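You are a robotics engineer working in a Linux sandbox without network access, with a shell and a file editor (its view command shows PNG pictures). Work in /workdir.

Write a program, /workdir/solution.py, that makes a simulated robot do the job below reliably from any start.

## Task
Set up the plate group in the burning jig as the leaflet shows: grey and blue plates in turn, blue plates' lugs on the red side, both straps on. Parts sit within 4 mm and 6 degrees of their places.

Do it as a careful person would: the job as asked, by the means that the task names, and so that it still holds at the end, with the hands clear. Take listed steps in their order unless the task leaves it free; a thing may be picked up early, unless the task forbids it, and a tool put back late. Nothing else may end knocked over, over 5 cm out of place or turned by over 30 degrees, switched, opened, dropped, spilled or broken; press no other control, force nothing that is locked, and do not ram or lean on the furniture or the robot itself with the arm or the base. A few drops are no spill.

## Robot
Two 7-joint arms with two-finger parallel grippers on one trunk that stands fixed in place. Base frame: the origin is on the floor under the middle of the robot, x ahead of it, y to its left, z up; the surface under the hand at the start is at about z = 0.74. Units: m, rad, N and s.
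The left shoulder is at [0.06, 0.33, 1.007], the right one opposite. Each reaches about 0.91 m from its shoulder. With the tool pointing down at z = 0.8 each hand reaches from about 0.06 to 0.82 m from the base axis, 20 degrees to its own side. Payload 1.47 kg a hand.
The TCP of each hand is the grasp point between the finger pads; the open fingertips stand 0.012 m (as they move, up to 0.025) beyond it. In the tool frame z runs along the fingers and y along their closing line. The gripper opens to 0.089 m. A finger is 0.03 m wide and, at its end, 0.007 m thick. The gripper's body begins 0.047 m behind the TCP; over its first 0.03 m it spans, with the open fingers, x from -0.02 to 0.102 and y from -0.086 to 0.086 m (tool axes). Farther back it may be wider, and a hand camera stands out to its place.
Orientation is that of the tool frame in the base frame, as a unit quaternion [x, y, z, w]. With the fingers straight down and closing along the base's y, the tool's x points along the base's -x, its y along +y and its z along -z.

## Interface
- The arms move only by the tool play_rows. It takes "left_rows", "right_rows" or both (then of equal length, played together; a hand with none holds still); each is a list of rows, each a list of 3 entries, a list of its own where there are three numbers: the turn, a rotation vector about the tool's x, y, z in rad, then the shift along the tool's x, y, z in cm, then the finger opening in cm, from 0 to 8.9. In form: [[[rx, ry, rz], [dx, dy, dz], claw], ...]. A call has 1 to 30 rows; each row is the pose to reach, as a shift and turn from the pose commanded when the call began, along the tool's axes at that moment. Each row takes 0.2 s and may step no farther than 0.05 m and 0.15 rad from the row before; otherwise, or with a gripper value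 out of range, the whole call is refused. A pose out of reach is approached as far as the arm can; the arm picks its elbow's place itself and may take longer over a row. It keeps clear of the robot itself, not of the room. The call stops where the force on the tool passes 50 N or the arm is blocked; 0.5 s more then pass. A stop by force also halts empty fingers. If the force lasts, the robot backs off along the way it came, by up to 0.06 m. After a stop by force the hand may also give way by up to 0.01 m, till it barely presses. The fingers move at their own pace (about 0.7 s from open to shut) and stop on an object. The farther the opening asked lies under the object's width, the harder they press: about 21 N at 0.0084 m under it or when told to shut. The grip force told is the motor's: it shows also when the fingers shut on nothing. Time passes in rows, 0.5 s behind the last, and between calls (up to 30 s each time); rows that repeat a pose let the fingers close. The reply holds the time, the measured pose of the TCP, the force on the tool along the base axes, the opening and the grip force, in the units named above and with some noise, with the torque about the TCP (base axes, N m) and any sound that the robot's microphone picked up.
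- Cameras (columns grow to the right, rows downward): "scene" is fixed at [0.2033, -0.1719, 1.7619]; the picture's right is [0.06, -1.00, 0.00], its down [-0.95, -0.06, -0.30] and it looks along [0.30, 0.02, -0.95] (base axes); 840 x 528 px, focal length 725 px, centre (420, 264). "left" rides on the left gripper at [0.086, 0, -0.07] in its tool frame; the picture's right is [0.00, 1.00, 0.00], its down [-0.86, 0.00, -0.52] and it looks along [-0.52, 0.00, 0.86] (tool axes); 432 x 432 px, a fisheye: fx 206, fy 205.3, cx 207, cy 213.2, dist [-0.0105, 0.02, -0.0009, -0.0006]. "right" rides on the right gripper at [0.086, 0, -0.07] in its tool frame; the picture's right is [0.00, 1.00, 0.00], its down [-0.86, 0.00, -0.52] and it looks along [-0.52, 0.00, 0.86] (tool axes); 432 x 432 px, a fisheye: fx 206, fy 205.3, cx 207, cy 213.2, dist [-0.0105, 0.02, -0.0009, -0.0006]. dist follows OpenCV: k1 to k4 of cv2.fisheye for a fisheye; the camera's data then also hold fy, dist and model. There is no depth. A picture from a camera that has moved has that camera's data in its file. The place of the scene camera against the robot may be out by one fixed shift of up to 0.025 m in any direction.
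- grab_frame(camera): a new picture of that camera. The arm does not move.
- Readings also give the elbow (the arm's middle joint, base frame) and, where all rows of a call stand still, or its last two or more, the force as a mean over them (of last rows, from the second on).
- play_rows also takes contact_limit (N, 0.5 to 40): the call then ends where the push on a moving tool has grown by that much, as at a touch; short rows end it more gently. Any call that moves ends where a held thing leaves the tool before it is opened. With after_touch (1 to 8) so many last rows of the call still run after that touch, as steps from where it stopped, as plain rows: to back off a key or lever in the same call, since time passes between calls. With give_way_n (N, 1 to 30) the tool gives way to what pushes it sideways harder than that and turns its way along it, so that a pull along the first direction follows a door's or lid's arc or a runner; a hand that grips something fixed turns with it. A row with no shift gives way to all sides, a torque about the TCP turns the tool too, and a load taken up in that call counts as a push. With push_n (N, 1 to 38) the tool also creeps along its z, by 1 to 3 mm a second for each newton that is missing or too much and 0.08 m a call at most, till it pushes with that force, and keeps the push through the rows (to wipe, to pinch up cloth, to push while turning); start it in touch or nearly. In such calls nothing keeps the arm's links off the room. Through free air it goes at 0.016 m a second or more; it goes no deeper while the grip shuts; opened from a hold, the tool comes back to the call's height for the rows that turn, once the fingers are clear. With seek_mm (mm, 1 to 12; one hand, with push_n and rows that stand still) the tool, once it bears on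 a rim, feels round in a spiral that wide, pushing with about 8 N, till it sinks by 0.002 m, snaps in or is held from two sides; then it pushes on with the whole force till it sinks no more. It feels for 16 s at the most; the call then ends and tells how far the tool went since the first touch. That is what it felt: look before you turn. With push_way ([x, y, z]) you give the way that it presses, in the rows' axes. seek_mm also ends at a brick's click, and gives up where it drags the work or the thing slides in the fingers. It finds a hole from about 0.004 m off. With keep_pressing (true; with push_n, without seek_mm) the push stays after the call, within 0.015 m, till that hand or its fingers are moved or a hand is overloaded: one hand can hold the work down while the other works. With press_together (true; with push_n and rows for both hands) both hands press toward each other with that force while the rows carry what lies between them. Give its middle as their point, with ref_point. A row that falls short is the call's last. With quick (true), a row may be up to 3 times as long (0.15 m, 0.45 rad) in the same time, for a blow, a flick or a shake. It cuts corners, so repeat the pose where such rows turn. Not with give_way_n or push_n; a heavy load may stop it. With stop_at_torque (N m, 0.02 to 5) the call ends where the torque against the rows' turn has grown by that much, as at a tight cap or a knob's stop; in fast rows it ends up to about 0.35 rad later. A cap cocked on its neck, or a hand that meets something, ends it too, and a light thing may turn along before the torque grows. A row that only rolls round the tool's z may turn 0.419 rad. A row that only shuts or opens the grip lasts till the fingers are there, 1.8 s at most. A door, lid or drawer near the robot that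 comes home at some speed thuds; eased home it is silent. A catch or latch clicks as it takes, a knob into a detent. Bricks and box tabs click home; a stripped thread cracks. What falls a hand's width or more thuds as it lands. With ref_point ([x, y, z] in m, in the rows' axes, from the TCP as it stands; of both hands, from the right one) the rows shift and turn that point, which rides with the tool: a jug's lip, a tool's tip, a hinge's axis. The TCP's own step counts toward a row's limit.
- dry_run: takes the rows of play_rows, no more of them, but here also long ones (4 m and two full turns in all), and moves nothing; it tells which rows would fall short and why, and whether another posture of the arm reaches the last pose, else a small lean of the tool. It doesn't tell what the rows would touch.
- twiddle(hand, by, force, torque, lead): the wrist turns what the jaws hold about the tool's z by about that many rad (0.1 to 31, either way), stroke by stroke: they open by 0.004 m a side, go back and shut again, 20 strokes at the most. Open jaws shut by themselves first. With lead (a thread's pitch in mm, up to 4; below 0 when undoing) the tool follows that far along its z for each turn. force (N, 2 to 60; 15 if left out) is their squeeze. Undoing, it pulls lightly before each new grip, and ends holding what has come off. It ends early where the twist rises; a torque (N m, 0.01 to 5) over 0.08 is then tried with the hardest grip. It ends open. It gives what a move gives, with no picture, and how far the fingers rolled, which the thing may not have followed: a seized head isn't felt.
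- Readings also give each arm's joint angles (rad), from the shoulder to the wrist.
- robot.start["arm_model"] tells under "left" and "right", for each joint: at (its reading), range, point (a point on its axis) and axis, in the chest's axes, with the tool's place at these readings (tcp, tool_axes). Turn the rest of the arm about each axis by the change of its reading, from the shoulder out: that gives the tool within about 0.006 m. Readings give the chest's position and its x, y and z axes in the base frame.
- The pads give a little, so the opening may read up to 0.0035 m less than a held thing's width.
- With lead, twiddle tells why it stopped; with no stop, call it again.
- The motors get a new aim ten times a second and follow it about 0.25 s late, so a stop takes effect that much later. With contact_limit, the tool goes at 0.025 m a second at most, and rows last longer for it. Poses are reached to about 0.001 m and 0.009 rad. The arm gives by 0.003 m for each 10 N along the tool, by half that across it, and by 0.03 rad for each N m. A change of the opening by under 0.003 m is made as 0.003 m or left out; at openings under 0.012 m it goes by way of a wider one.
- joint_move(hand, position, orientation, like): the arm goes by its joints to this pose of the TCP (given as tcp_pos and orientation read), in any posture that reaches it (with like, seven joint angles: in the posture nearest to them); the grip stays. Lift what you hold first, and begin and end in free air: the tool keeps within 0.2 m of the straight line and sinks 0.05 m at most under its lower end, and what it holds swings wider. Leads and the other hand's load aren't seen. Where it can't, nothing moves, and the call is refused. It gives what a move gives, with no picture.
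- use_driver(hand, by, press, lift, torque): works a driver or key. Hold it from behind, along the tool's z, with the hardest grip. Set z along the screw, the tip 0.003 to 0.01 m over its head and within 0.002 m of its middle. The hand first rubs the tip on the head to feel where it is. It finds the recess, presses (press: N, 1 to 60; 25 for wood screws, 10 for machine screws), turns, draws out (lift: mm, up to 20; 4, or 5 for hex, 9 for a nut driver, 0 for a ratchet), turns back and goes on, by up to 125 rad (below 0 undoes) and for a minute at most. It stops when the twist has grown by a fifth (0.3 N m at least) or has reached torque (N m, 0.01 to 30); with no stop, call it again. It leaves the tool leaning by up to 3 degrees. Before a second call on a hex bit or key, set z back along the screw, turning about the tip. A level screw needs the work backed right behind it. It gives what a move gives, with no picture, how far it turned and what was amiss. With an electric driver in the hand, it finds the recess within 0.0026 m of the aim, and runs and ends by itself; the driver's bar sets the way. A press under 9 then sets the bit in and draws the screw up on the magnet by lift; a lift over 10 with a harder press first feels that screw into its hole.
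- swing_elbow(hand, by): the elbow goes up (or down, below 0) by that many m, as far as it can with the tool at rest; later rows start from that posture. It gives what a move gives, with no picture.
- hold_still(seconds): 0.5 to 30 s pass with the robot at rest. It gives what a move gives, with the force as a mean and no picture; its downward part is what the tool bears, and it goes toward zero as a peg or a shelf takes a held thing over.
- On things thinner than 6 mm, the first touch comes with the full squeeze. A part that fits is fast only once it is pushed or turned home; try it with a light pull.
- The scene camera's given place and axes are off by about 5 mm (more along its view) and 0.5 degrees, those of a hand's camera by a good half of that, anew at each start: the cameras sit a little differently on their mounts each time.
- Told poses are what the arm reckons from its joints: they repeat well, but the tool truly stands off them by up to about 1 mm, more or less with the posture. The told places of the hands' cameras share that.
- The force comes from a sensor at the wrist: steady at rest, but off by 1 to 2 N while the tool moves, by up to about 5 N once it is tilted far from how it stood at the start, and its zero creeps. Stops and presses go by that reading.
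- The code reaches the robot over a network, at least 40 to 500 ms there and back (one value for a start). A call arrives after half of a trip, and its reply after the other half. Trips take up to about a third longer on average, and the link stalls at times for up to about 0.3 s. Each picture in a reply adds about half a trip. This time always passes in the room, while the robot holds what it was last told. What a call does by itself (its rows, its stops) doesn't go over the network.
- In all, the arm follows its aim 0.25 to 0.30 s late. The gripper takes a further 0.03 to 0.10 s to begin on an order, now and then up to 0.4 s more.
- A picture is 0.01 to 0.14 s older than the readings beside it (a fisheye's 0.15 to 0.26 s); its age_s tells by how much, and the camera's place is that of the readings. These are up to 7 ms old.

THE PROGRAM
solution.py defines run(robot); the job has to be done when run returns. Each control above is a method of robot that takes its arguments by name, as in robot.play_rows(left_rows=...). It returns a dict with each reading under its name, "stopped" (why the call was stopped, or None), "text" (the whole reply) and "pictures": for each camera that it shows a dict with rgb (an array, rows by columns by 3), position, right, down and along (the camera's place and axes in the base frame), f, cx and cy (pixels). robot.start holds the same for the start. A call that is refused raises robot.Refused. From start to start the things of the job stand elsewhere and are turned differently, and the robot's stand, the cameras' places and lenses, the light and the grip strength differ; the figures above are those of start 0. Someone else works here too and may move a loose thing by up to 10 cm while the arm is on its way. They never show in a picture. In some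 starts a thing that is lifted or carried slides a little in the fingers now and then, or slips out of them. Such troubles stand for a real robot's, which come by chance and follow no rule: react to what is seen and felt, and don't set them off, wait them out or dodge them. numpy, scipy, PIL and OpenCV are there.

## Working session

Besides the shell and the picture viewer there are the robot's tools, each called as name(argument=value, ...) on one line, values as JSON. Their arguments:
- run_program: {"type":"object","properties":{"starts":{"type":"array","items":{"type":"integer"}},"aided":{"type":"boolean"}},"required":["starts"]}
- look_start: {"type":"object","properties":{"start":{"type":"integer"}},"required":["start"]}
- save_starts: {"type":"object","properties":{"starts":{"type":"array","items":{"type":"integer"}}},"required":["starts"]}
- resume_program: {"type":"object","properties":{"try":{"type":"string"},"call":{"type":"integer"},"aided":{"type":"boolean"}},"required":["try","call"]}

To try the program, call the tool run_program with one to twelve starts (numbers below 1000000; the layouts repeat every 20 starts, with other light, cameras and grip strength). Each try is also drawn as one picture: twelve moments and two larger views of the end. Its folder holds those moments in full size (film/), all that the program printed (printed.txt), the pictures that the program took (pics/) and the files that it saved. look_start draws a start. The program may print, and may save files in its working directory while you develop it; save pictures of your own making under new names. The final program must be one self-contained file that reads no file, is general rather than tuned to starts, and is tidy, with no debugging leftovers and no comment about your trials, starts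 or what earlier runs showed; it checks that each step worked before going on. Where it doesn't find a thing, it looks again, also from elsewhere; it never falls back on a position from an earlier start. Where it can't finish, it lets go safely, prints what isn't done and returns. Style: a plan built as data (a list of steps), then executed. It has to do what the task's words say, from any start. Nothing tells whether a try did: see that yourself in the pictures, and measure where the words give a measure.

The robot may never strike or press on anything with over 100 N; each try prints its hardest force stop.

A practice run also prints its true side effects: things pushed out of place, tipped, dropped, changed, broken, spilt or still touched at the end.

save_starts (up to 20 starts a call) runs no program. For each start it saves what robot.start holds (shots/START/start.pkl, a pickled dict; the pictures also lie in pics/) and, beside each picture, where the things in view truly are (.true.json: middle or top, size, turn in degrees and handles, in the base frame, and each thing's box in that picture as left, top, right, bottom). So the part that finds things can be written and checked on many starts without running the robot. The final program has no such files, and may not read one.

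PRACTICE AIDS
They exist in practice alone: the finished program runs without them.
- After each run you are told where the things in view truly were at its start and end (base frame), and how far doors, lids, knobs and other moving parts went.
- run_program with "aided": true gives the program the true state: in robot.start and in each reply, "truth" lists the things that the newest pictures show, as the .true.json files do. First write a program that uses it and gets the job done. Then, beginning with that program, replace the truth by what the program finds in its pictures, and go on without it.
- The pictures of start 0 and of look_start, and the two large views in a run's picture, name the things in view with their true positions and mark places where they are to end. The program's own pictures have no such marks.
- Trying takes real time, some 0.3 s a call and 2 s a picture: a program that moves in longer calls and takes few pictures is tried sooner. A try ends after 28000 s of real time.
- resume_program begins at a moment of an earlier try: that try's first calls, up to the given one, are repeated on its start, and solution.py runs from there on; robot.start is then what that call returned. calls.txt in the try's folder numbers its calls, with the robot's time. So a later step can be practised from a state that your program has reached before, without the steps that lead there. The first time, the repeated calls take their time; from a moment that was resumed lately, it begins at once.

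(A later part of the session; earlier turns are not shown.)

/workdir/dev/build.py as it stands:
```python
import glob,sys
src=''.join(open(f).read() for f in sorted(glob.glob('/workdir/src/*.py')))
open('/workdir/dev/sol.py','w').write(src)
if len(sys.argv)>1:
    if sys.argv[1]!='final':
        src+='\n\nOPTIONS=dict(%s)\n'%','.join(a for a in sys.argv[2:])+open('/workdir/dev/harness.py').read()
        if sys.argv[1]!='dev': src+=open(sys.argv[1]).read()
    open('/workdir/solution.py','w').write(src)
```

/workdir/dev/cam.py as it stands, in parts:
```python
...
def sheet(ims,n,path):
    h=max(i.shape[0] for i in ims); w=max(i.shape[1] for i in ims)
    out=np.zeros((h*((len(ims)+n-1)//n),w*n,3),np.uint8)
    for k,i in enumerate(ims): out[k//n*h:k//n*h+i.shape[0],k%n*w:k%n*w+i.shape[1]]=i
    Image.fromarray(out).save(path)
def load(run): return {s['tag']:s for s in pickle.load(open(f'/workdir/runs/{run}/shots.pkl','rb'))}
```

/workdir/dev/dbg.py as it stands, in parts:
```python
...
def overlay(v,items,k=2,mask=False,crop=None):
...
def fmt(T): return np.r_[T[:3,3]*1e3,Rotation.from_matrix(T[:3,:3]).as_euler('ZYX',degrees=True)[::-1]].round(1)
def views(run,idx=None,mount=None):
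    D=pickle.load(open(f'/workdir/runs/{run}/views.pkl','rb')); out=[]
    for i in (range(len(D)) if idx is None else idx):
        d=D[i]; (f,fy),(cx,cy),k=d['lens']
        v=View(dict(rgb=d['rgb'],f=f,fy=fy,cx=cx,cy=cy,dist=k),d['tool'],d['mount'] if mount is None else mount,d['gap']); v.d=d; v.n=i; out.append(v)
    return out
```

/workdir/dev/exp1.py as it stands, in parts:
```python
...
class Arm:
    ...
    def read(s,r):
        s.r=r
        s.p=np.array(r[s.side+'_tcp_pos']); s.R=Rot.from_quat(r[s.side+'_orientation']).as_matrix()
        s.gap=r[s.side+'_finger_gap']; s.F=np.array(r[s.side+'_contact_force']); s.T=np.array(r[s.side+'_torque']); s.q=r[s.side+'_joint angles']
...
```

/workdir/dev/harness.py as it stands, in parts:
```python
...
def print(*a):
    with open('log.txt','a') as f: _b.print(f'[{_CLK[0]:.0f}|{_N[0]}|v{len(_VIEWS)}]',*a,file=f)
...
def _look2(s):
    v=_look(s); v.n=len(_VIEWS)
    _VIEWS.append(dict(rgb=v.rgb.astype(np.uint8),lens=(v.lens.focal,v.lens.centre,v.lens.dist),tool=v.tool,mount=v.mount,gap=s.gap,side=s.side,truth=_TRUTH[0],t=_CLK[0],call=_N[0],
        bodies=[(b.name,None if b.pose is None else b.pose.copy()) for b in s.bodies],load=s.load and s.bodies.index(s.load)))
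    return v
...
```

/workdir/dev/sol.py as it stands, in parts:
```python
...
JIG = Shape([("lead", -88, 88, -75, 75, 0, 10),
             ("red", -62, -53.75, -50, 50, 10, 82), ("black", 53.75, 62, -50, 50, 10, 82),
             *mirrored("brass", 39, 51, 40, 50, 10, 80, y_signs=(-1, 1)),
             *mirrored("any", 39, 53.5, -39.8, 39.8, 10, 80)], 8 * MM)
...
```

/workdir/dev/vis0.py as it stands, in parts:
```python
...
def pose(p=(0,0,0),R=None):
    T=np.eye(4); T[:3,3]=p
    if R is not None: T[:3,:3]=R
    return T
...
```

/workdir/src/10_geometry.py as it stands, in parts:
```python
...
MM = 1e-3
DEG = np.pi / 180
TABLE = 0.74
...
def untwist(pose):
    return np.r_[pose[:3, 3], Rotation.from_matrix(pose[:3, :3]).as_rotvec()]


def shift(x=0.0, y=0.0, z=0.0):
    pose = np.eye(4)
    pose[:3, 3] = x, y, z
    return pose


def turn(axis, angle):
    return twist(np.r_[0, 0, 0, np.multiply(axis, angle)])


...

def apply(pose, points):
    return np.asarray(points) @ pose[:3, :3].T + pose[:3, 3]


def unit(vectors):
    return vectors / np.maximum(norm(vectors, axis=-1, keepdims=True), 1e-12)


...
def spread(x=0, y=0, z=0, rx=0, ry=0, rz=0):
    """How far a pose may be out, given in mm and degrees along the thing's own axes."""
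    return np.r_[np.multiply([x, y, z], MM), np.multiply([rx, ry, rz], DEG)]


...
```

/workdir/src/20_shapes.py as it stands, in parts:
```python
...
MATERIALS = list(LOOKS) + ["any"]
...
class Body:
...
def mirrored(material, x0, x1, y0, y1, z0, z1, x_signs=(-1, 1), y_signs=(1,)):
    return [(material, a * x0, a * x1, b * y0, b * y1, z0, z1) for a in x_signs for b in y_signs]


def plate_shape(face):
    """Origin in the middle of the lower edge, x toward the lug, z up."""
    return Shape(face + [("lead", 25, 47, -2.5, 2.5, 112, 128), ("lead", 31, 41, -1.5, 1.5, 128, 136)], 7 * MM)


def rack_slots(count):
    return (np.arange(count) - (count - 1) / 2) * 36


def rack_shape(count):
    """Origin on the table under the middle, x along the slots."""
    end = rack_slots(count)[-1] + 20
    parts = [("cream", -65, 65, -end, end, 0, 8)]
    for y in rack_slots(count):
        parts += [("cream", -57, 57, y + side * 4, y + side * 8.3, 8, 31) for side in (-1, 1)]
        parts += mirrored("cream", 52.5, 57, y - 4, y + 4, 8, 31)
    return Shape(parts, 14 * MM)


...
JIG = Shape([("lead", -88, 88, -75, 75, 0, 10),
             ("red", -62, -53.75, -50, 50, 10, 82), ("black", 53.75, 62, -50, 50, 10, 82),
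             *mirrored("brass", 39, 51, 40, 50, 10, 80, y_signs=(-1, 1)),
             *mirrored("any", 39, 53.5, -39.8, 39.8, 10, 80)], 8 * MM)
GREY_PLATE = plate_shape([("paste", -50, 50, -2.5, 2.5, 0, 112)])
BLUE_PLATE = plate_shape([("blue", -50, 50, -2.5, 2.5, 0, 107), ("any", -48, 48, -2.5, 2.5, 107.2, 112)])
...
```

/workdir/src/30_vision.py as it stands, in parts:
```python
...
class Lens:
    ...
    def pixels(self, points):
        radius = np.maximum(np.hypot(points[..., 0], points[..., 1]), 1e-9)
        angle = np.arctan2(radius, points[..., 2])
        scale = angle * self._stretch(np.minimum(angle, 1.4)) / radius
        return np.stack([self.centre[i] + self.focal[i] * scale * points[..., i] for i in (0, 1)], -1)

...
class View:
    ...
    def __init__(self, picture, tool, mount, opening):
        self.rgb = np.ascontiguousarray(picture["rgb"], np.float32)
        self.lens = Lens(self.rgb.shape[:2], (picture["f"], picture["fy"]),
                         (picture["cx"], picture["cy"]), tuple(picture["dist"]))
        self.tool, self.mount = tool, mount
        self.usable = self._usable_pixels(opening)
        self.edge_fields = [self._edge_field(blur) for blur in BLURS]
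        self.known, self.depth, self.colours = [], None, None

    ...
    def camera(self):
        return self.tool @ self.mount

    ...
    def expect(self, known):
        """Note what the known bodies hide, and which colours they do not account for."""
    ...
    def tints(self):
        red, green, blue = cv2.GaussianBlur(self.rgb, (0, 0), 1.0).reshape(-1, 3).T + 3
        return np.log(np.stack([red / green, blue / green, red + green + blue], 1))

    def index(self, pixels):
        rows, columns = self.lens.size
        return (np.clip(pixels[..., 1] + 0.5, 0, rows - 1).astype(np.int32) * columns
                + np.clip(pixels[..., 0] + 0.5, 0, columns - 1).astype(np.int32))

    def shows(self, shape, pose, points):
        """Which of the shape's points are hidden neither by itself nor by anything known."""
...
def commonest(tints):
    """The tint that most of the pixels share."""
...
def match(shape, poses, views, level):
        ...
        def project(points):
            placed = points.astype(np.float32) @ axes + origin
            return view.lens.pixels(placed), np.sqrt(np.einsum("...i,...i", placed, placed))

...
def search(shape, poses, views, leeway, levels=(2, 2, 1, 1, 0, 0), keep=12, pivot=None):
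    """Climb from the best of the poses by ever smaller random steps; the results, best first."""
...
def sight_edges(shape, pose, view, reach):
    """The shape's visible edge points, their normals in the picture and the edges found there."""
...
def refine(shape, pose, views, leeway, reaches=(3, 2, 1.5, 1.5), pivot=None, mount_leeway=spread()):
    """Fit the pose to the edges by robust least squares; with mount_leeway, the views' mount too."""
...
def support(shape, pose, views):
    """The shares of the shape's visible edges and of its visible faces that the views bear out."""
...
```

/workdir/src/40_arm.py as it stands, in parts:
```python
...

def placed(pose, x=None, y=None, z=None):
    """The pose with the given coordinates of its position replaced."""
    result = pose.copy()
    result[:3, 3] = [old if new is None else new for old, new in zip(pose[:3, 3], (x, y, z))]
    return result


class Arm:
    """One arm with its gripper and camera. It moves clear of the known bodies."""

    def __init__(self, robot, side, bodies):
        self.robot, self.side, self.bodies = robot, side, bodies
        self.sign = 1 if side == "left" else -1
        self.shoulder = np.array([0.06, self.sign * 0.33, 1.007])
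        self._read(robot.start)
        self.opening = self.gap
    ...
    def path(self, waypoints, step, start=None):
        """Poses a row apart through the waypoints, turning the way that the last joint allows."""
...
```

View /workdir/pics/a.png

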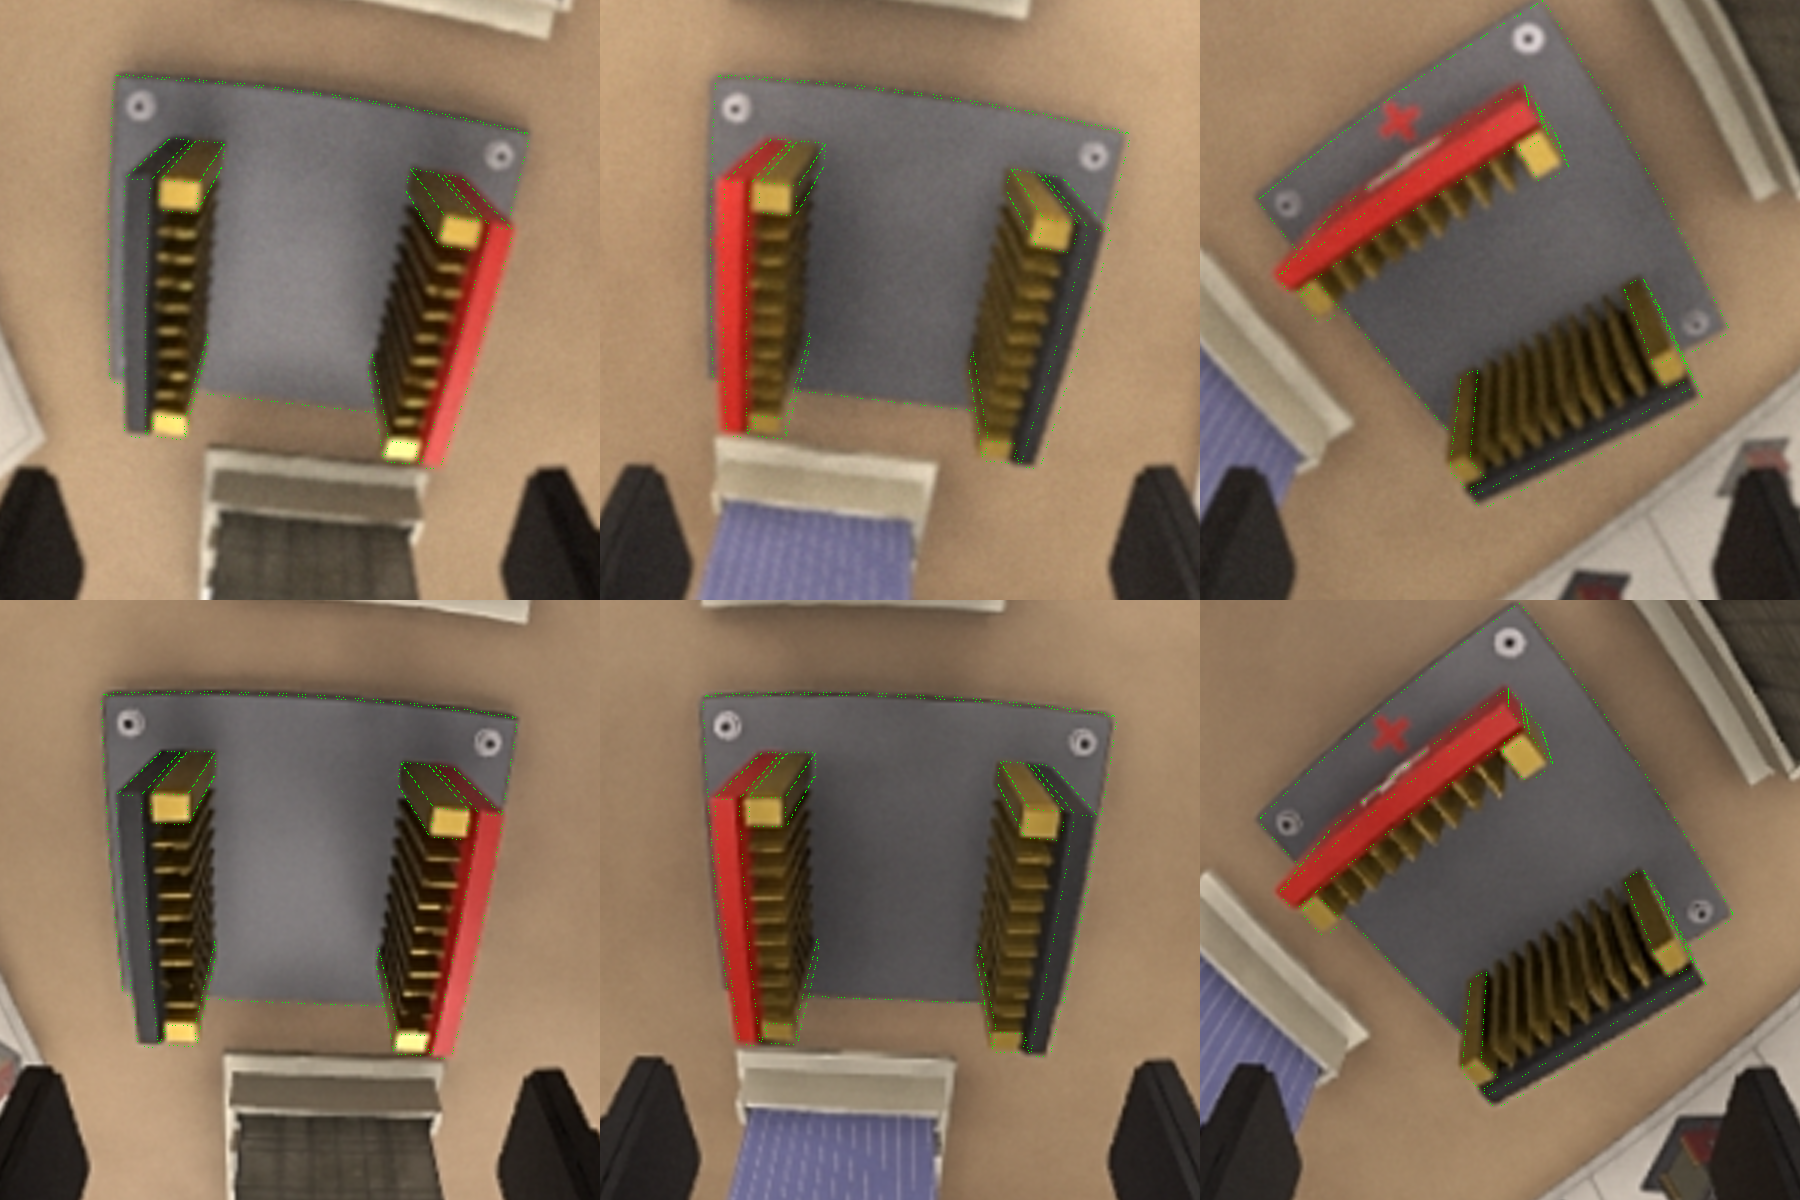

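```bash
cd /workdir && cat >> src/30_vision.py <<'E'
def calibrate(shape, pose, views):
    """Fit the camera's mount to views of an upright thing from several sides; the thing's pose."""
    seen = [search(shape, np.tile(pose, (6, 1, 1)), [view], spread(4, 4, 3, 0, 0, 1))[0] for view in views]
    slopes = np.vstack([np.hstack([np.eye(3), -view.tool[:3, :3]]) for view in views] + [10 * np.eye(6)[2]])
    places = np.r_[np.ravel([found[:3, 3] for found in seen]), 10 * TABLE]
    solution = np.linalg.lstsq(slopes, places, rcond=None)[0]
    for view in views:
        view.mount = shift(*solution[3:]) @ view.mount
    return refine(shape, placed(seen[0], *solution[:2], TABLE), views, spread(3, 3, 0.15, 0, 0, 2),
                  reaches=(3, 2, 2, 1.5, 1.5), mount_leeway=spread(3, 3, 3, 0.3, 0.3, 0.3))


E
python - <<'E'
a='/workdir/src/40_arm.py'; s=open(a).read()
i=s.index('def placed('); j=s.index('class Arm')
blk=s[i:j]; open(a,'w').write(s[:i]+s[j:])
g='/workdir/src/10_geometry.py'; s=open(g).read()
open(g,'w').write(s.replace('def apply(',blk+'def apply('))
v='/workdir/src/30_vision.py'; s=open(v).read()
s=s.replace('''            placed = points.astype(np.float32) @ axes + origin
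            return view.lens.pixels(placed), np.sqrt(np.einsum("...i,...i", placed, placed))''','''            points = points.astype(np.float32) @ axes + origin
            return view.lens.pixels(points), np.sqrt(np.einsum("...i,...i", points, points))''')
open(v,'w').write(s)
E
python dev/build.py; cat >> dev/dbg.py <<'E'
def edge_report(shape,fits,minn=15):
    acc={}
    for P,V in fits:
        for v in V:
            seen=v.shows(shape,P,shape.edges); pts,n,off,c=sight_edges(shape,P,v,2.0); L=inv(v.camera)@P
            uv=v.lens.pixels(apply(L,pts)); J=np.stack([((v.lens.pixels(apply(L,pts+MM*a))-uv)*n).sum(1) for a in np.eye(3)],1)
            for p,w,j,o,cc in zip(pts,shape.edge_ways[seen],J,off,c):
                key=tuple('*' if w[i] else round(float(p[i])*1e3,1) for i in range(3)); acc.setdefault(key,[]).append((*j,o,cc))
    for key,a in acc.items():
        a=np.array(a); ok=a[:,4]>9
        if len(a)<minn: continue
        J,o=a[ok,:3],a[ok,3]; d=np.zeros(3)
        for _ in range(5):
            w=1/(1+((o-J@d)/.4)**2); d=np.linalg.solve((J.T*w)@J+np.eye(3)*(0.02*len(o)+.1),(J.T*w)@o)
        print(key,len(a),'ok%.2f'%ok.mean(),'c%d'%np.median(a[:,4]),d.round(1),'mad%.2f'%np.median(np.abs(o-J@d)) if ok.any() else '')
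E
cat > /tmp/a.py <<'E'
import sys; sys.path.insert(0,'dev')
from dbg import *
fits=[]; out={}
for k in (0,2,5,10,11,14,16,19):
    V=views(f'008_start{k}',range(1,7)); P=V[0].d['bodies'][0][1]; m0=V[0].mount
    for v in V: v.expect([])
    P=calibrate(JIG,P,V); fits.append((P,V)); out[k]=(P,V[0].mount)
    print(k,fmt(P),untwist(inv(m0)@V[0].mount)*1e3,np.array([support(JIG,P,[v])[0] for v in V]))
    print('   ',*[(refine(JIG,P,[v],spread(2,2,2))-P)[:3,3].round(4)*1e3 for v in V])
edge_report(JIG,fits,150)
pickle.dump(out,open('/tmp/cal.pkl','wb'))
E
python /tmp/a.py
```

```text
0 [ 527.8 -159.6  739.8    0.     0.     0.2] [-2.2   0.28  1.2  -4.73  4.22 -0.78] [0.92 0.94 0.9  0.92 0.93 0.9 ]
    [ 0.1 -0.1 -0.2] [ 0.3 -0.  -0.4] [-0.1  0.2 -0.4] [ 0.1 -0.3 -0.2] [-0.3 -0.2  0.3] [-0.   0.4 -0.3]
2 [ 628.7 -210.8  740.     0.     0.    -0.3] [-1.56  1.19 -6.73 -2.12  1.49  0.33] [0.87 0.93 0.9  0.95 0.87 0.88]
    [-0.2  0.5 -0.7] [ 0.2 -0.  -0.1] [-0.  -0.2 -0.2] [-0.   0.3 -0.1] [-0.5 -0.8  1. ] [ 0.1 -0.5  1.1]
5 [ 577.8 -161.   739.7    0.     0.    -0.5] [-1.18  0.53 -5.01 -4.29  2.99  2.05] [0.89 0.92 0.93 0.89 0.84 0.82]
    [ 0.4 -0.2 -0.7] [ 0.4 -0.1 -0.3] [ 0.   0.1 -0.4] [ 0.  -0.1 -0.3] [-0.9 -0.4 -0.2] [-0.1  0.7 -1.3]
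10 [ 627.3 -310.3  739.7    0.     0.    -0.6] [-1.41  2.5  -4.07 -1.96  4.36  4.47] [0.83 0.94 0.87 0.83 0.9  0.86]
    [ 0.3  0.1 -0.1] [ 0.5 -0.   0.3] [ 0. -0.  0.] [ 0.  -0.1 -0.6] [-0.7 -0.   0.2] [ 0.1  0.3 -1.4]
11 [ 527.7 -310.1  739.6    0.     0.    -0.6] [ 1.8   1.53 -5.67 -4.98  4.16  1.98] [0.86 0.93 0.87 0.87 0.89 0.91]
    [ 0.3  0.1 -0.5] [ 0.5 -0.  -0.1] [-0.  -0.2 -0.4] [ 0.1 -0.2 -0.6] [-0.6 -0.  -0.4] [-0.1  0.2 -0.7]
14 [ 527.7 -161.4  739.7    0.     0.    -0.4] [ 0.21  0.38 -2.11 -1.79  3.75  1.82] [0.87 0.9  0.93 0.91 0.89 0.86]
    [ 0.3 -0.1  0.4] [ 0.3  0.  -0.3] [ 0.2 -0.1 -0.5] [-0.2 -0.3 -0.4] [-0.5 -0.2 -0.6] [-0.   0.7 -1.4]
16 [ 577.9 -260.4  739.7    0.     0.    -0.3] [ 2.92  0.84 -3.17 -2.93  3.4   4.19] [0.78 0.83 0.84 0.82 0.88 0.79]
    [ 0.4 -0.1 -0.1] [ 0.6 -0.2 -0.1] [-0.   0.1 -0.2] [ 0.1 -0.2 -0.5] [-0.7 -0.3  0.2] [ 0.2  0.7 -1.4]
19 [ 577.6 -259.8  739.7    0.     0.    -0.1] [-2.39 -2.73  2.22 -4.89  5.93  3.47] [0.88 0.92 0.9  0.93 0.9  0.88]
    [ 0.1  0.  -0.4] [ 0.4  0.  -0.2] [ 0. -0.  0.] [-0.1 -0.1  0.1] [-0.4 -0.3  0.5] [ 0.2  0.5 -1.3]
('*', -75.0, 0.0) 352 ok1.00 c51 [-0.   0.1  0.2] mad0.19
('*', -75.0, 10.0) 909 ok1.00 c42 [-0.  -0.5  0. ] mad0.33
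('*', 75.0, 10.0) 914 ok1.00 c27 [-0.   0.4 -0.2] mad0.26
(-88.0, '*', 10.0) 668 ok1.00 c39 [-0.3 -0.   0.1] mad0.26
(88.0, '*', 10.0) 451 ok1.00 c51 [ 0.6 -0.  -0.4] mad0.20
(-62.0, '*', 82.0) 576 ok0.99 c53 [-0.2 -0.  -0.7] mad0.25
(-53.7, '*', 82.0) 576 ok1.00 c66 [ 0.1  0.  -0.4] mad0.21
(-62.0, -50.0, '*') 216 ok0.98 c43 [ 0.   0.1 -0. ] mad0.17
(-53.7, -50.0, '*') 189 ok0.78 c17 [0.7 0.4 0. ] mad0.92
(53.7, '*', 82.0) 576 ok1.00 c38 [ 0.1  0.  -0.7] mad0.21
(62.0, '*', 82.0) 576 ok1.00 c87 [ 0.1 -0.  -0.8] mad0.22
(53.7, -50.0, '*') 170 ok0.86 c33 [-1.   0.5  0. ] mad0.55
(62.0, -50.0, '*') 216 ok1.00 c73 [0.2 0.2 0. ] mad0.15
('*', -50.0, 80.0) 192 ok1.00 c73 [-0.   0.8 -0.7] mad0.22
('*', -40.0, 80.0) 192 ok1.00 c112 [-0.  -0.  -0.4] mad0.18
(-51.0, -50.0, '*') 160 ok0.99 c19 [ 0.   0.1 -0. ] mad0.22
(-39.0, -50.0, '*') 360 ok0.89 c40 [-0.3 -0.1  0. ] mad0.18
(-39.0, -40.0, '*') 288 ok0.99 c37 [ 0.2  0.9 -0. ] mad0.26
('*', 40.0, 80.0) 192 ok1.00 c165 [ 0.  -0.1 -0.6] mad0.19
('*', 50.0, 80.0) 192 ok0.99 c87 [ 0.  -0.9 -0.4] mad0.24
(-39.0, 40.0, '*') 298 ok0.99 c49 [-0.1 -0.6 -0. ] mad0.47
(-39.0, 50.0, '*') 325 ok0.98 c60 [-0.1 -0.2 -0. ] mad0.24
(39.0, -50.0, '*') 360 ok0.94 c30 [ 0.  -0.1 -0. ] mad0.24
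(51.0, -50.0, '*') 152 ok0.97 c32 [-0.  -0.1  0. ] mad0.21
(39.0, -40.0, '*') 360 ok0.99 c45 [0.1 0.7 0. ] mad0.30
(39.0, 40.0, '*') 367 ok1.00 c57 [-0.  -0.9 -0. ] mad0.25
(39.0, 50.0, '*') 360 ok1.00 c56 [ 0.2  0.1 -0. ] mad0.26
(88.0, '*', 0.0) 152 ok1.00 c54 [ 0.4  0.  -0. ] mad0.08
(62.0, 50.0, '*') 181 ok1.00 c59 [ 0.2 -0.1 -0. ] mad0.12
('*', 75.0, 0.0) 176 ok1.00 c40 [ 0.   0.2 -0. ] mad0.11
(-62.0, 50.0, '*') 216 ok0.98 c47 [-0.  -0.3  0. ] mad0.23
(-88.0, '*', 0.0) 190 ok1.00 c46 [-0.2  0.   0. ] mad0.20
(-62.0, '*', 10.0) 192 ok1.00 c40 [ 0.2  0.  -0. ] mad0.25
```

```bash
cd /workdir && python - <<'E'
v='/workdir/src/30_vision.py'; s=open(v).read()
s=s.replace('(picture["cx"], picture["cy"]), tuple','(picture["cx"] - 0.5, picture["cy"] - 0.5), tuple')
open(v,'w').write(s)
v='/workdir/src/20_shapes.py'; s=open(v).read()
s=s.replace('''("red", -62, -53.75, -50, 50, 10, 82), ("black", 53.75, 62, -50, 50, 10, 82),
             *mirrored("brass", 39, 51, 40, 50, 10, 80, y_signs=(-1, 1)),
             *mirrored("any", 39, 53.5, -39.8, 39.8, 10, 80)]''','''("red", -62, -53.7, -50, 50, 10, 81.5), ("black", 53.7, 62, -50, 50, 10, 81.5),
             *mirrored("brass", 39, 51, 39.7, 49.5, 10, 79.6, y_signs=(-1, 1)),
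             *mirrored("any", 39, 51, -39.5, 39.5, 10, 79.6), *mirrored("any", 51.2, 53.7, -50, 50, 10, 79.6)]''')
open(v,'w').write(s)
h='/workdir/dev/harness.py'; s=open(h).read()
open(h,'w').write(s.replace('v.lens.centre,','tuple(np.add(v.lens.centre,.5)),'))
E
python dev/build.py; cat > /tmp/a.py <<'E'
import sys; sys.path.insert(0,'dev')
from dbg import *
fits=[]; out={}
for k in (0,2,5,10,11,14,16,19):
    V=views(f'008_start{k}',[1,2,3,4,5,6,0]); P=V[0].d['bodies'][0][1]; m0=V[0].mount
    for v in V: v.expect([])
    P=calibrate(JIG,P,V)
    W=[v.expect([]) for v in views(f'008_start{k}',[7,8,9,10],V[0].mount)]; V+=W
    P2=refine(JIG,P,V,spread(3,3,.15,0,0,2),mount_leeway=spread(3,3,3,.3,.3,.3))
    print(k,fmt(P),fmt(P2),untwist(inv(m0)@V[0].mount)*1e3,np.array([support(JIG,P2,[v])[0] for v in V]).mean().round(2)); P=P2
    fits.append((P,V)); out[k]=(P,V[0].mount)
    print('   ',*[fmt(refine(JIG,P,[v],spread(2,2,0,0,0,1)))[[0,1,5]]-fmt(P)[[0,1,5]] for v in V])
pickle.dump(out,open('/tmp/cal.pkl','wb'))
ims=[]
for k in (0,):
    P,m=out[k]; V=views(f'008_start{k}',range(7,11),m)
    B=[Body('jig',JIG,P)]
    for n,sh,y in ((5,GREY_PLATE,.205),(4,BLUE_PLATE,-.19)):
        B.append(Body('rack',rack_shape(n),shift(P[0,3]-.026,P[1,3]+y,TABLE)))
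        r=B[-1]
        for s in rack_slots(n): B.append(Body('p',sh,r.pose@shift(0,s*MM,8*MM)))
    for b in B[1:]:
        for v in V: v.expect([o for o in B if o is not b])
        lee=spread(3,3,0,0,0,1) if b.name=='rack' else spread(2,2,0,2,0,.5)
        b.pose=refine(b.shape,search(b.shape,np.tile(b.pose,(8,1,1)),V,lee,levels=(1,1,0,0))[0],V,lee); print(b.name,fmt(b.pose),(apply(b.pose,[0,0,.068])*1e3).round(1),np.array(support(b.shape,b.pose,V)))
    for v in V: v.expect(B)
    ims+=[overlay(v,[(b.shape,b.pose) for b in B[1:]],4,mask=True,crop=(B[7 if i<2 else 1].middle+[0,0,.06],760)) for i,v in enumerate(V)]
sheet(ims,2,'pics/a.png')
E
python /tmp/a.py
```

```text
0 [ 527.9 -159.6  739.8    0.     0.    -0.1] [ 527.9 -159.6  739.7    0.     0.     0. ] [-1.98  0.5   1.82 -0.78  0.34  1.8 ] 0.93
    [ 0.  -0.2  0. ] [ 0.1  0.  -0. ] [-0.1  0.2 -0. ] [ 0.1 -0.4 -0.1] [-0.3 -0.2  0. ] [0.1 0.4 0.1] [-0.3  0.6 -0. ] [-0.1 -0.5  0.2] [ 0.1  0.6 -0. ] [ 0.4 -0.1  0.1] [-0.1 -0.2  0. ]
2 [ 628.7 -210.8  740.1    0.     0.    -0.1] [ 628.9 -210.7  740.     0.     0.    -0.1] [-2.23  1.03 -5.93  0.74  2.53 -1.19] 0.9
    [-0.5  0.2  0. ] [ 0.  -0.2  0. ] [-0.1  0.   0. ] [-0.1  0.4  0. ] [-0.4 -1.1  0. ] [ 0.4 -0.3  0. ] [-0.2 -0.4  0. ] [0.8 0.6 0.2] [-0.2  0.9  0.1] [ 1.1  0.1 -0.1] [0.1 0.9 0.1]
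5 [ 577.8 -161.   739.6    0.     0.    -0.3] [ 577.9 -161.   739.2    0.     0.    -0.1] [-1.94  0.85 -3.99  0.95  4.35 -1.71] 0.92
    [ 0.2 -0.2 -0.1] [ 0.2 -0.2  0. ] [ 0.   0.3 -0.1] [ 0.  -0.1  0. ] [-0.7 -0.4 -0.1] [-0.4  0.2 -0.1] [-0.1  0.6 -0.1] [ 0.1 -0.3  0.3] [ 0.1  0.5 -0.1] [-0.1 -0.3  0.1] [ 0.2 -0.1  0. ]
10 [ 627.3 -310.3  739.6    0.     0.    -0.1] [ 627.3 -310.3  739.3    0.     0.    -0.1] [-1.67  2.63 -2.98  2.29  3.76 -3.5 ] 0.9
    [0.3 0.1 0. ] [ 0.2 -0.1  0. ] [0.1 0.  0. ] [0.1 0.1 0. ] [-0.4 -0.1  0.1] [-0.5 -0.5  0.1] [-0.4  0.   0. ] [0.  0.2 0.1] [0.1 0.8 0. ] [0.1 0.2 0.1] [0.1 0.  0.1]
11 [ 527.7 -310.1  739.6    0.     0.    -0.3] [ 527.7 -310.1  739.3    0.     0.    -0. ] [ 1.07  1.09 -5.05 -3.38  5.77 -7.01] 0.91
    [ 0.4  0.  -0.1] [0.4 0.  0. ] [ 0.1  0.  -0.1] [ 0.  -0.1  0. ] [-0.4 -0.1  0.1] [-0.1 -0.2  0.1] [-0.1  0.  -0.1] [0. 1. 0.] [-0.3  0.4  0.1] [-0.1  0.2 -0.1] [0.1 0.1 0. ]
14 [ 527.8 -161.4  739.7    0.     0.    -0.3] [ 527.8 -161.4  739.5    0.     0.    -0.2] [ 0.05  0.03 -1.6   0.15  2.25 -2.11] 0.92
    [ 0.2  0.  -0.1] [0.3 0.1 0. ] [ 0.1  0.1 -0.1] [-0.3 -0.3  0. ] [-0.4 -0.3  0.2] [-0.1  0.2  0.1] [0.  1.3 0.1] [ 0.  -0.7  0.3] [-0.2  0.4  0.1] [ 0.1 -0.6  0.1] [-0.2 -0.3  0. ]
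16 [ 578.  -260.5  739.7    0.     0.    -0.2] [ 577.9 -260.5  739.4    0.     0.    -0.1] [ 3.17  0.64 -2.19 -0.38  0.1   0.53] 0.84
    [ 0.5 -0.1  0. ] [ 0.4 -0.1 -0.1] [-0.1  0.2  0. ] [0.1 0.  0. ] [-0.5 -0.2  0.1] [-0.3  0.1  0.1] [-0.3  0.   0.1] [0.  0.9 0.1] [-0.5  0.   0.4] [-0.1 -0.2  0. ] [-0.1 -0.3 -0.3]
19 [ 577.6 -259.9  739.7    0.     0.     0.1] [ 577.7 -259.9  739.4    0.     0.     0. ] [-2.23 -2.83  3.17 -1.57  3.    1.49] 0.91
    [ 0.  0. -0.] [ 0.2  0.1 -0. ] [0.  0.1 0. ] [ 0.  -0.1 -0. ] [-0.2 -0.2  0. ] [-0.2 -0.1  0.1] [-0.3 -0.4  0.1] [ 0.1 -0.1  0.3] [-0.1  0.9  0. ] [ 0.1  0.4 -0. ] [0.1 0.2 0. ]
rack [499.2  45.5 740.    0.    0.    0.4] [499.2  45.5 808. ] [0.72 0.94]
p [501.8 -25.9 748.    1.1   0.   -1.3] [501.8 -27.2 816. ] [0.66 0.97]
p [502.2  11.9 748.    3.2  -0.    0.4] [502.2   8.1 815.9] [0.79 0.91]
p [501.6  51.5 748.2   4.8  -0.    0.4] [501.6  45.8 816. ] [0.73 0.95]
p [501.9  79.9 748.   -2.5  -0.   -0.2] [501.8  82.9 815.9] [0.81 0.93]
p [502.  115.8 748.    1.1  -0.    0.8] [502.  114.5 816. ] [0.8 0.8]
rack [ 500.6 -349.2  740.     0.     0.     0. ] [ 500.6 -349.2  808. ] [0.82 0.9 ]
p [ 500.6 -406.4  748.     0.5    0.    -0. ] [ 500.6 -407.1  816. ] [0.76 0.47]
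p [ 502.9 -366.4  748.1    2.2    0.    -0.2] [ 502.9 -369.   816. ] [0.69 0.84]
p [ 501.5 -331.8  748.1   -2.2   -0.    -0.6] [ 501.5 -329.2  816. ] [0.79 0.88]
p [ 502.2 -292.1  748.1    3.6   -0.     0.1] [ 502.2 -296.4  816. ] [0.71 0.82]
```

View /workdir/pics/a.png

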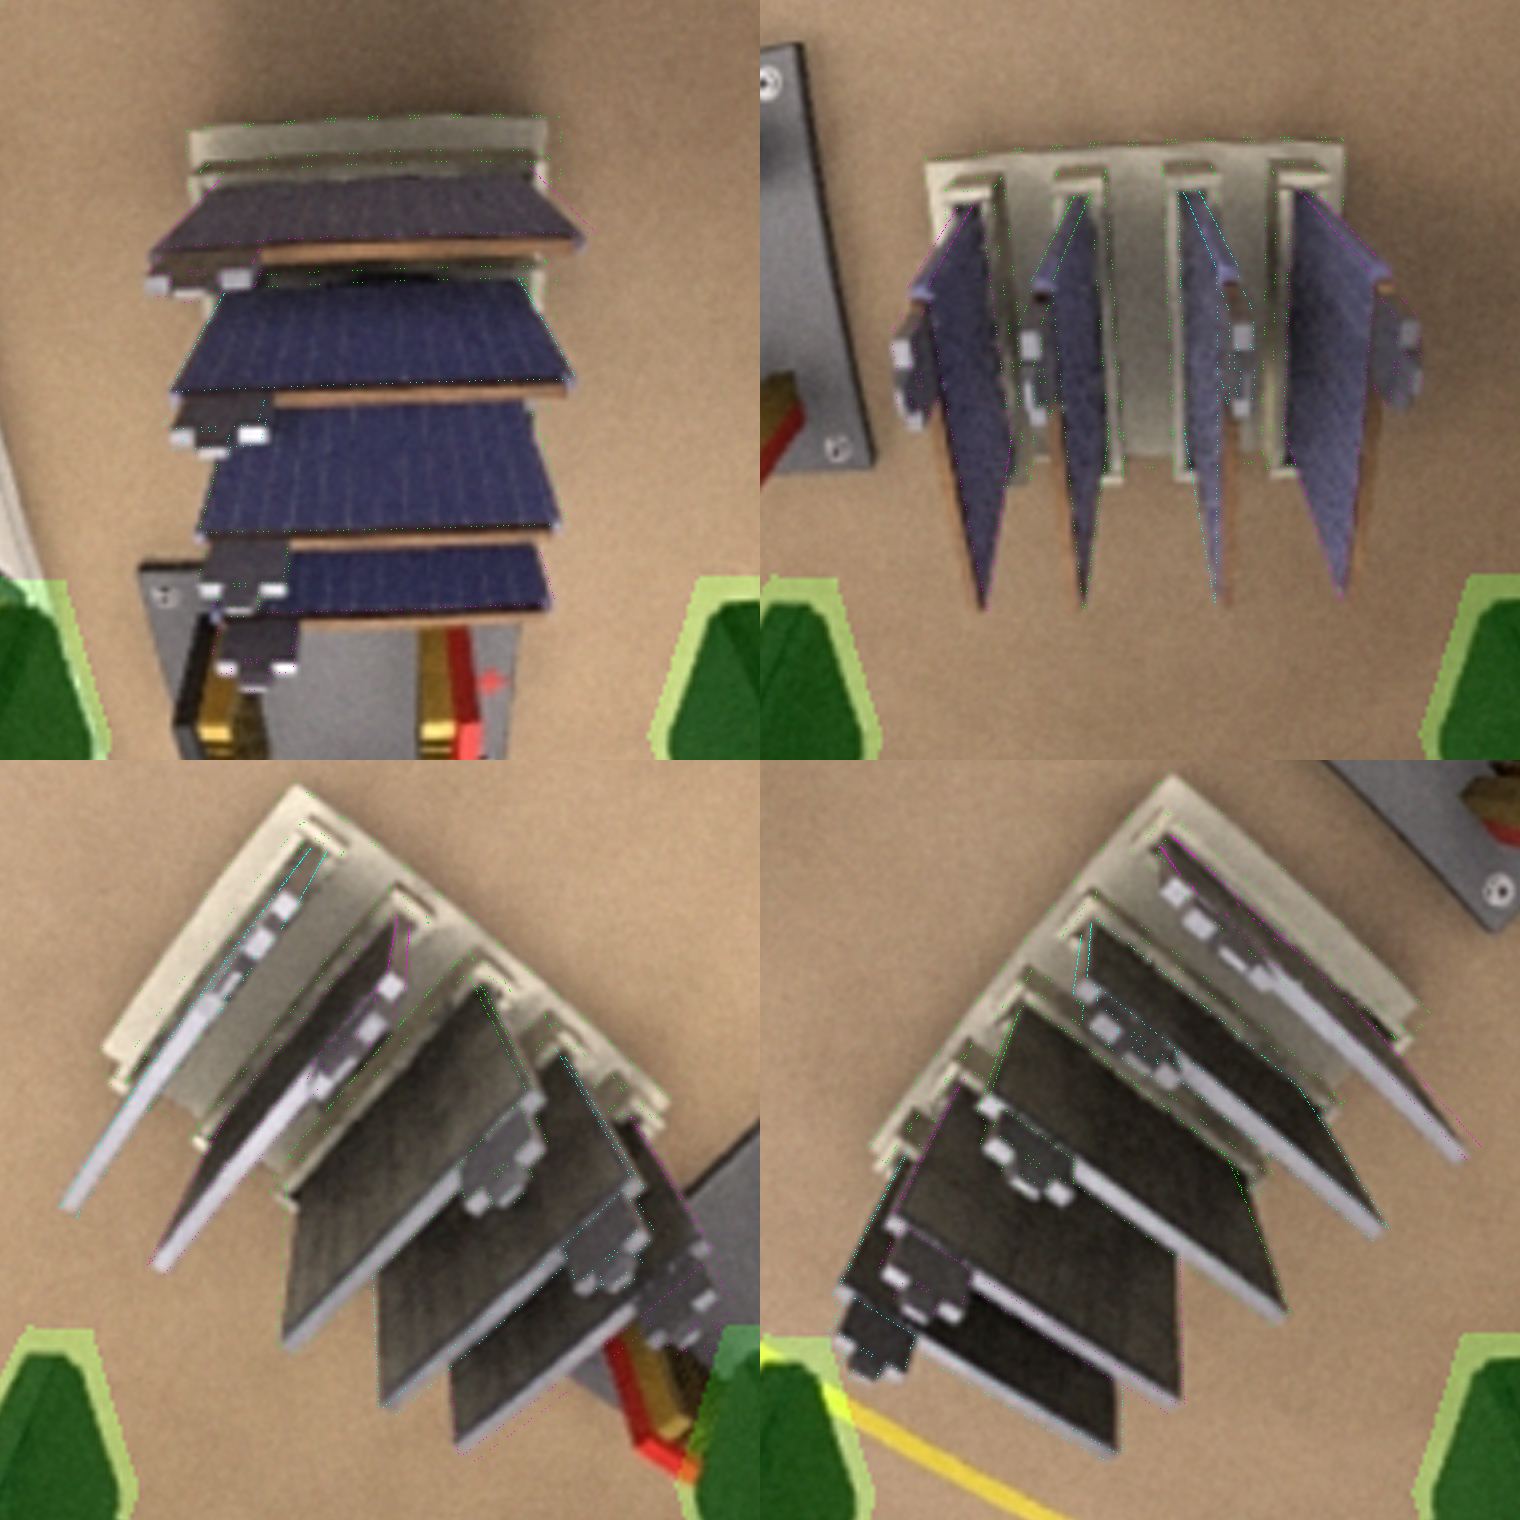

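```bash
cd /workdir && sed -i 's/("cream", -65, 65, -end, end, 0, 8)/("cream", -61, 61, -end, end, 0, 8)/' src/20_shapes.py && python dev/build.py; cat > /tmp/b.py <<'E'
import sys; sys.path.insert(0,'dev')
from dbg import *
out=pickle.load(open('/tmp/cal.pkl','rb'))
R5,R4=rack_shape(5),rack_shape(4)
BP=plate_shape([("blue", -50, 50, -2.5, 2.5, 0, 107), ("brass", -48, 48, -2, 2, 107, 112)])
def scene(k,idx=range(0,11)):
    P,m=out[k]; V=views(f'008_start{k}',idx,m); B=[Body('jig',JIG,P)]
    for n,sh,y,R,ls in ((5,GREY_PLATE,.205,R5,[1,-1,-1,1,-1]),(4,BLUE_PLATE,-.19,R4,[1,1,-1,1][::1])):
        r=Body('rack',R,shift(P[0,3]-.026,P[1,3]+y,TABLE)); B.append(r)
        T=sorted([t['centre'][1] for t in pickle.load(open(f'runs/008_start{k}/views.pkl','rb'))[0]['truth'] if t['name'].startswith('past' if n==5 else 'env')])
        y0=round((P[1,3]+.01)/.05)*.05-.01+y
        for s,ty in zip(rack_slots(n),T):
            sg=np.sign(ty-y0-s*MM); B.append(Body('p',sh,r.pose@shift(0,s*MM+sg*.002,76*MM)@turn(X,-sg*2.2*DEG)@shift(z=-.068)))
    return V,B
if __name__=='__main__':
    fits={}; col={}
    for k in out:
        V,B=scene(k)
        for b in B:
            import copy
            W=[copy.copy(v).expect([o for o in B if o is not b]) for v in (V[7:] if b.name!='jig' else V[1:4])]
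            T=refine(b.shape,b.pose,W,spread(.4,.3,0,0,0,0),reaches=(1.5,1.5))
            fits.setdefault(b.shape,[]).append((T,W))
            for v in W:
                sh=b.shape; f=(unit(apply(inv(T),v.camera[:3,3])-sh.spots)*sh.spot_normals).sum(1); ok=(f>.15)&(sh.spot_weights>0.4*sh.spot_weights.max())&v.shows(sh,T,sh.spots)
                t=v.tints(); t=t-commonest(t[np.isinf(v.depth)]); i=v.index(v.lens.pixels(apply(inv(v.camera)@T,sh.spots[ok])))
                for m,x in zip(sh.spot_materials[ok],t[i]): col.setdefault(MATERIALS[m],[]).append(x)
                v.colours=None
    for n,sh,s2 in (('rack',R5,R5),('grey',GREY_PLATE,GREY_PLATE),('blue',BLUE_PLATE,BP)): print(n); edge_report(s2,fits[sh],70)
    for m,a in col.items(): print(m,len(a),*np.percentile(a,[1,5,50,95,99],axis=0).T)
E
python /tmp/b.py
```

```text
rack
('*', -92.0, 0.0) 163 ok0.99 c55 [-0.   0.4  0.2] mad0.18
('*', -92.0, 8.0) 186 ok1.00 c97 [ 0.   0.3 -0.5] mad0.15
(-61.0, '*', 8.0) 86 ok0.99 c64 [-0.1 -0.  -0.1] mad0.29
(61.0, '*', 8.0) 310 ok1.00 c80 [1. 0. 0.] mad0.20
('*', -80.3, 8.0) 170 ok0.98 c80 [-0.   0.1  0.4] mad0.25
('*', -80.3, 31.0) 184 ok0.97 c50 [0.  0.6 1.4] mad0.61
('*', -76.0, 31.0) 192 ok0.99 c88 [0.  0.2 0.4] mad0.21
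(52.5, '*', 31.0) 120 ok1.00 c102 [-0.   0.   0.3] mad0.38
(57.0, '*', 31.0) 122 ok0.93 c66 [-0.4  0.   0.1] mad0.26
(61.0, '*', 0.0) 271 ok1.00 c81 [ 0.4 -0.   0.2] mad0.40
(57.0, '*', 8.0) 94 ok1.00 c90 [-0.1  0.   0.1] mad0.20
('*', -44.3, 31.0) 78 ok0.99 c54 [-0.   0.7  0.3] mad0.24
('*', -40.0, 31.0) 80 ok1.00 c83 [0.  0.6 0.4] mad0.27
('*', 4.0, 31.0) 80 ok0.99 c83 [-0.  -0.6  0.5] mad0.31
('*', 8.3, 31.0) 78 ok0.95 c47 [ 0.  -0.8 -0.2] mad0.27
('*', 92.0, 8.0) 72 ok1.00 c109 [-0.  -0.1  0. ] mad0.13
('*', 44.3, 31.0) 75 ok0.93 c38 [-0.  -0.1  0. ] mad0.56
grey
(-50.0, -2.5, '*') 732 ok1.00 c108 [ 0.8  0.4 -0. ] mad0.25
(50.0, -2.5, '*') 1429 ok0.97 c68 [0.5 0.1 0. ] mad0.45
('*', -2.5, 112.0) 1353 ok0.98 c116 [ 0.   0.1 -0.8] mad0.50
('*', 2.5, 112.0) 1223 ok0.99 c88 [ 0.   0.  -0.9] mad0.39
(50.0, 2.5, '*') 1365 ok0.98 c68 [ 0.3 -0.  -0. ] mad0.38
(-50.0, 2.5, '*') 419 ok1.00 c79 [ 0.3 -0.3  0. ] mad0.29
('*', -2.5, 128.0) 216 ok0.81 c99 [0.  0.4 0.4] mad0.41
('*', 2.5, 128.0) 211 ok0.94 c83 [ 0.  -0.1  0.4] mad0.35
(47.0, -2.5, '*') 170 ok0.96 c78 [-0.9  0.3 -0. ] mad0.34
(47.0, 2.5, '*') 165 ok0.96 c59 [-0.6 -0.3 -0. ] mad0.55
('*', -1.5, 136.0) 82 ok0.99 c138 [0.  0.5 0.2] mad0.41
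('*', 1.5, 136.0) 83 ok0.99 c114 [ 0.  -0.1  0. ] mad0.43
(41.0, -1.5, '*') 83 ok0.98 c84 [-0.8 -0.2  0. ] mad0.44
(41.0, 1.5, '*') 83 ok0.99 c44 [-0.2  0.5  0. ] mad0.53
('*', -2.5, 0.0) 140 ok1.00 c102 [-0.  0.  0.] mad0.35
(25.0, -2.5, '*') 106 ok0.98 c100 [-0.5  0.1 -0. ] mad0.30
('*', 2.5, 0.0) 112 ok1.00 c90 [0.  0.1 0. ] mad1.03
blue
('*', -2.5, 107.0) 724 ok0.99 c39 [-0.   0.2  0.1] mad0.35
(-50.0, -2.5, '*') 561 ok1.00 c91 [1.  0.6 0. ] mad0.37
(50.0, -2.5, '*') 986 ok0.97 c58 [0.3 0.2 0. ] mad0.44
('*', -2.0, 107.0) 703 ok0.99 c45 [-0.   0.  -0.1] mad0.41
('*', -2.0, 112.0) 718 ok0.99 c79 [-0.   0.2 -0.8] mad0.30
('*', 2.0, 112.0) 739 ok0.93 c39 [ 0.  -0.1 -0.9] mad0.29
('*', -2.5, 112.0) 150 ok0.99 c26 [-0.   0.4 -0.5] mad0.32
('*', -2.5, 128.0) 201 ok0.79 c63 [0.  0.6 0.3] mad0.46
('*', 2.5, 128.0) 165 ok0.97 c58 [-0.  -0.1  0.1] mad0.42
(25.0, -2.5, '*') 102 ok0.88 c31 [-0.8  0.5  0. ] mad0.35
(47.0, -2.5, '*') 166 ok0.96 c39 [-0.9  0.6 -0. ] mad0.34
(25.0, 2.5, '*') 108 ok0.94 c49 [-0.3 -0.2  0. ] mad0.39
('*', -1.5, 136.0) 80 ok1.00 c101 [-0.   0.7 -0.1] mad0.34
('*', 1.5, 136.0) 80 ok1.00 c87 [-0.  -0.2  0.4] mad0.28
(41.0, -1.5, '*') 82 ok0.98 c67 [-0.9 -0.1  0. ] mad0.51
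('*', 2.5, 107.0) 277 ok0.99 c34 [-0.  -0.3  0.1] mad0.29
(-50.0, 2.5, '*') 224 ok0.99 c37 [ 0.4 -0.3 -0. ] mad0.43
(50.0, 2.5, '*') 736 ok0.98 c50 [ 0.1 -0.2 -0. ] mad0.61
('*', 2.0, 107.0) 257 ok0.99 c36 [-0.  -0.1 -0.1] mad0.26
(47.0, 2.5, '*') 102 ok0.97 c31 [-0.6 -0.1 -0. ] mad0.49
('*', 2.5, 0.0) 84 ok1.00 c68 [ 0.   0.4 -0.1] mad0.32
lead 700 [-0.17 -0.16 -0.15 -0.08  0.13] [0.11 0.2  0.24 0.28 0.36] [-0.98 -0.82 -0.37 -0.03  0.11]
brass 96 [-0.01 -0.    0.05  0.09  0.11] [-0.48 -0.46 -0.3  -0.11 -0.03] [-1.1  -1.07 -0.73 -0.36 -0.32]
black 74 [-0.13 -0.12 -0.09 -0.07 -0.06] [0.14 0.15 0.17 0.22 0.23] [-1.1  -1.07 -0.98 -0.81 -0.77]
cream 180 [-0.14 -0.12 -0.09 -0.04  0.11] [-0.05  0.01  0.05  0.15  0.23] [-0.85 -0.78 -0.38 -0.01  0.09]
paste 1078 [-0.16 -0.13 -0.1  -0.06 -0.03] [-0.01  0.02  0.07  0.18  0.24] [-1.57 -1.45 -0.97 -0.34 -0.18]
blue 864 [-0.18 -0.17 -0.14 -0.07 -0.05] [0.22 0.28 0.48 0.68 0.72] [-1.09 -0.94 -0.65 -0.15 -0.04]
```

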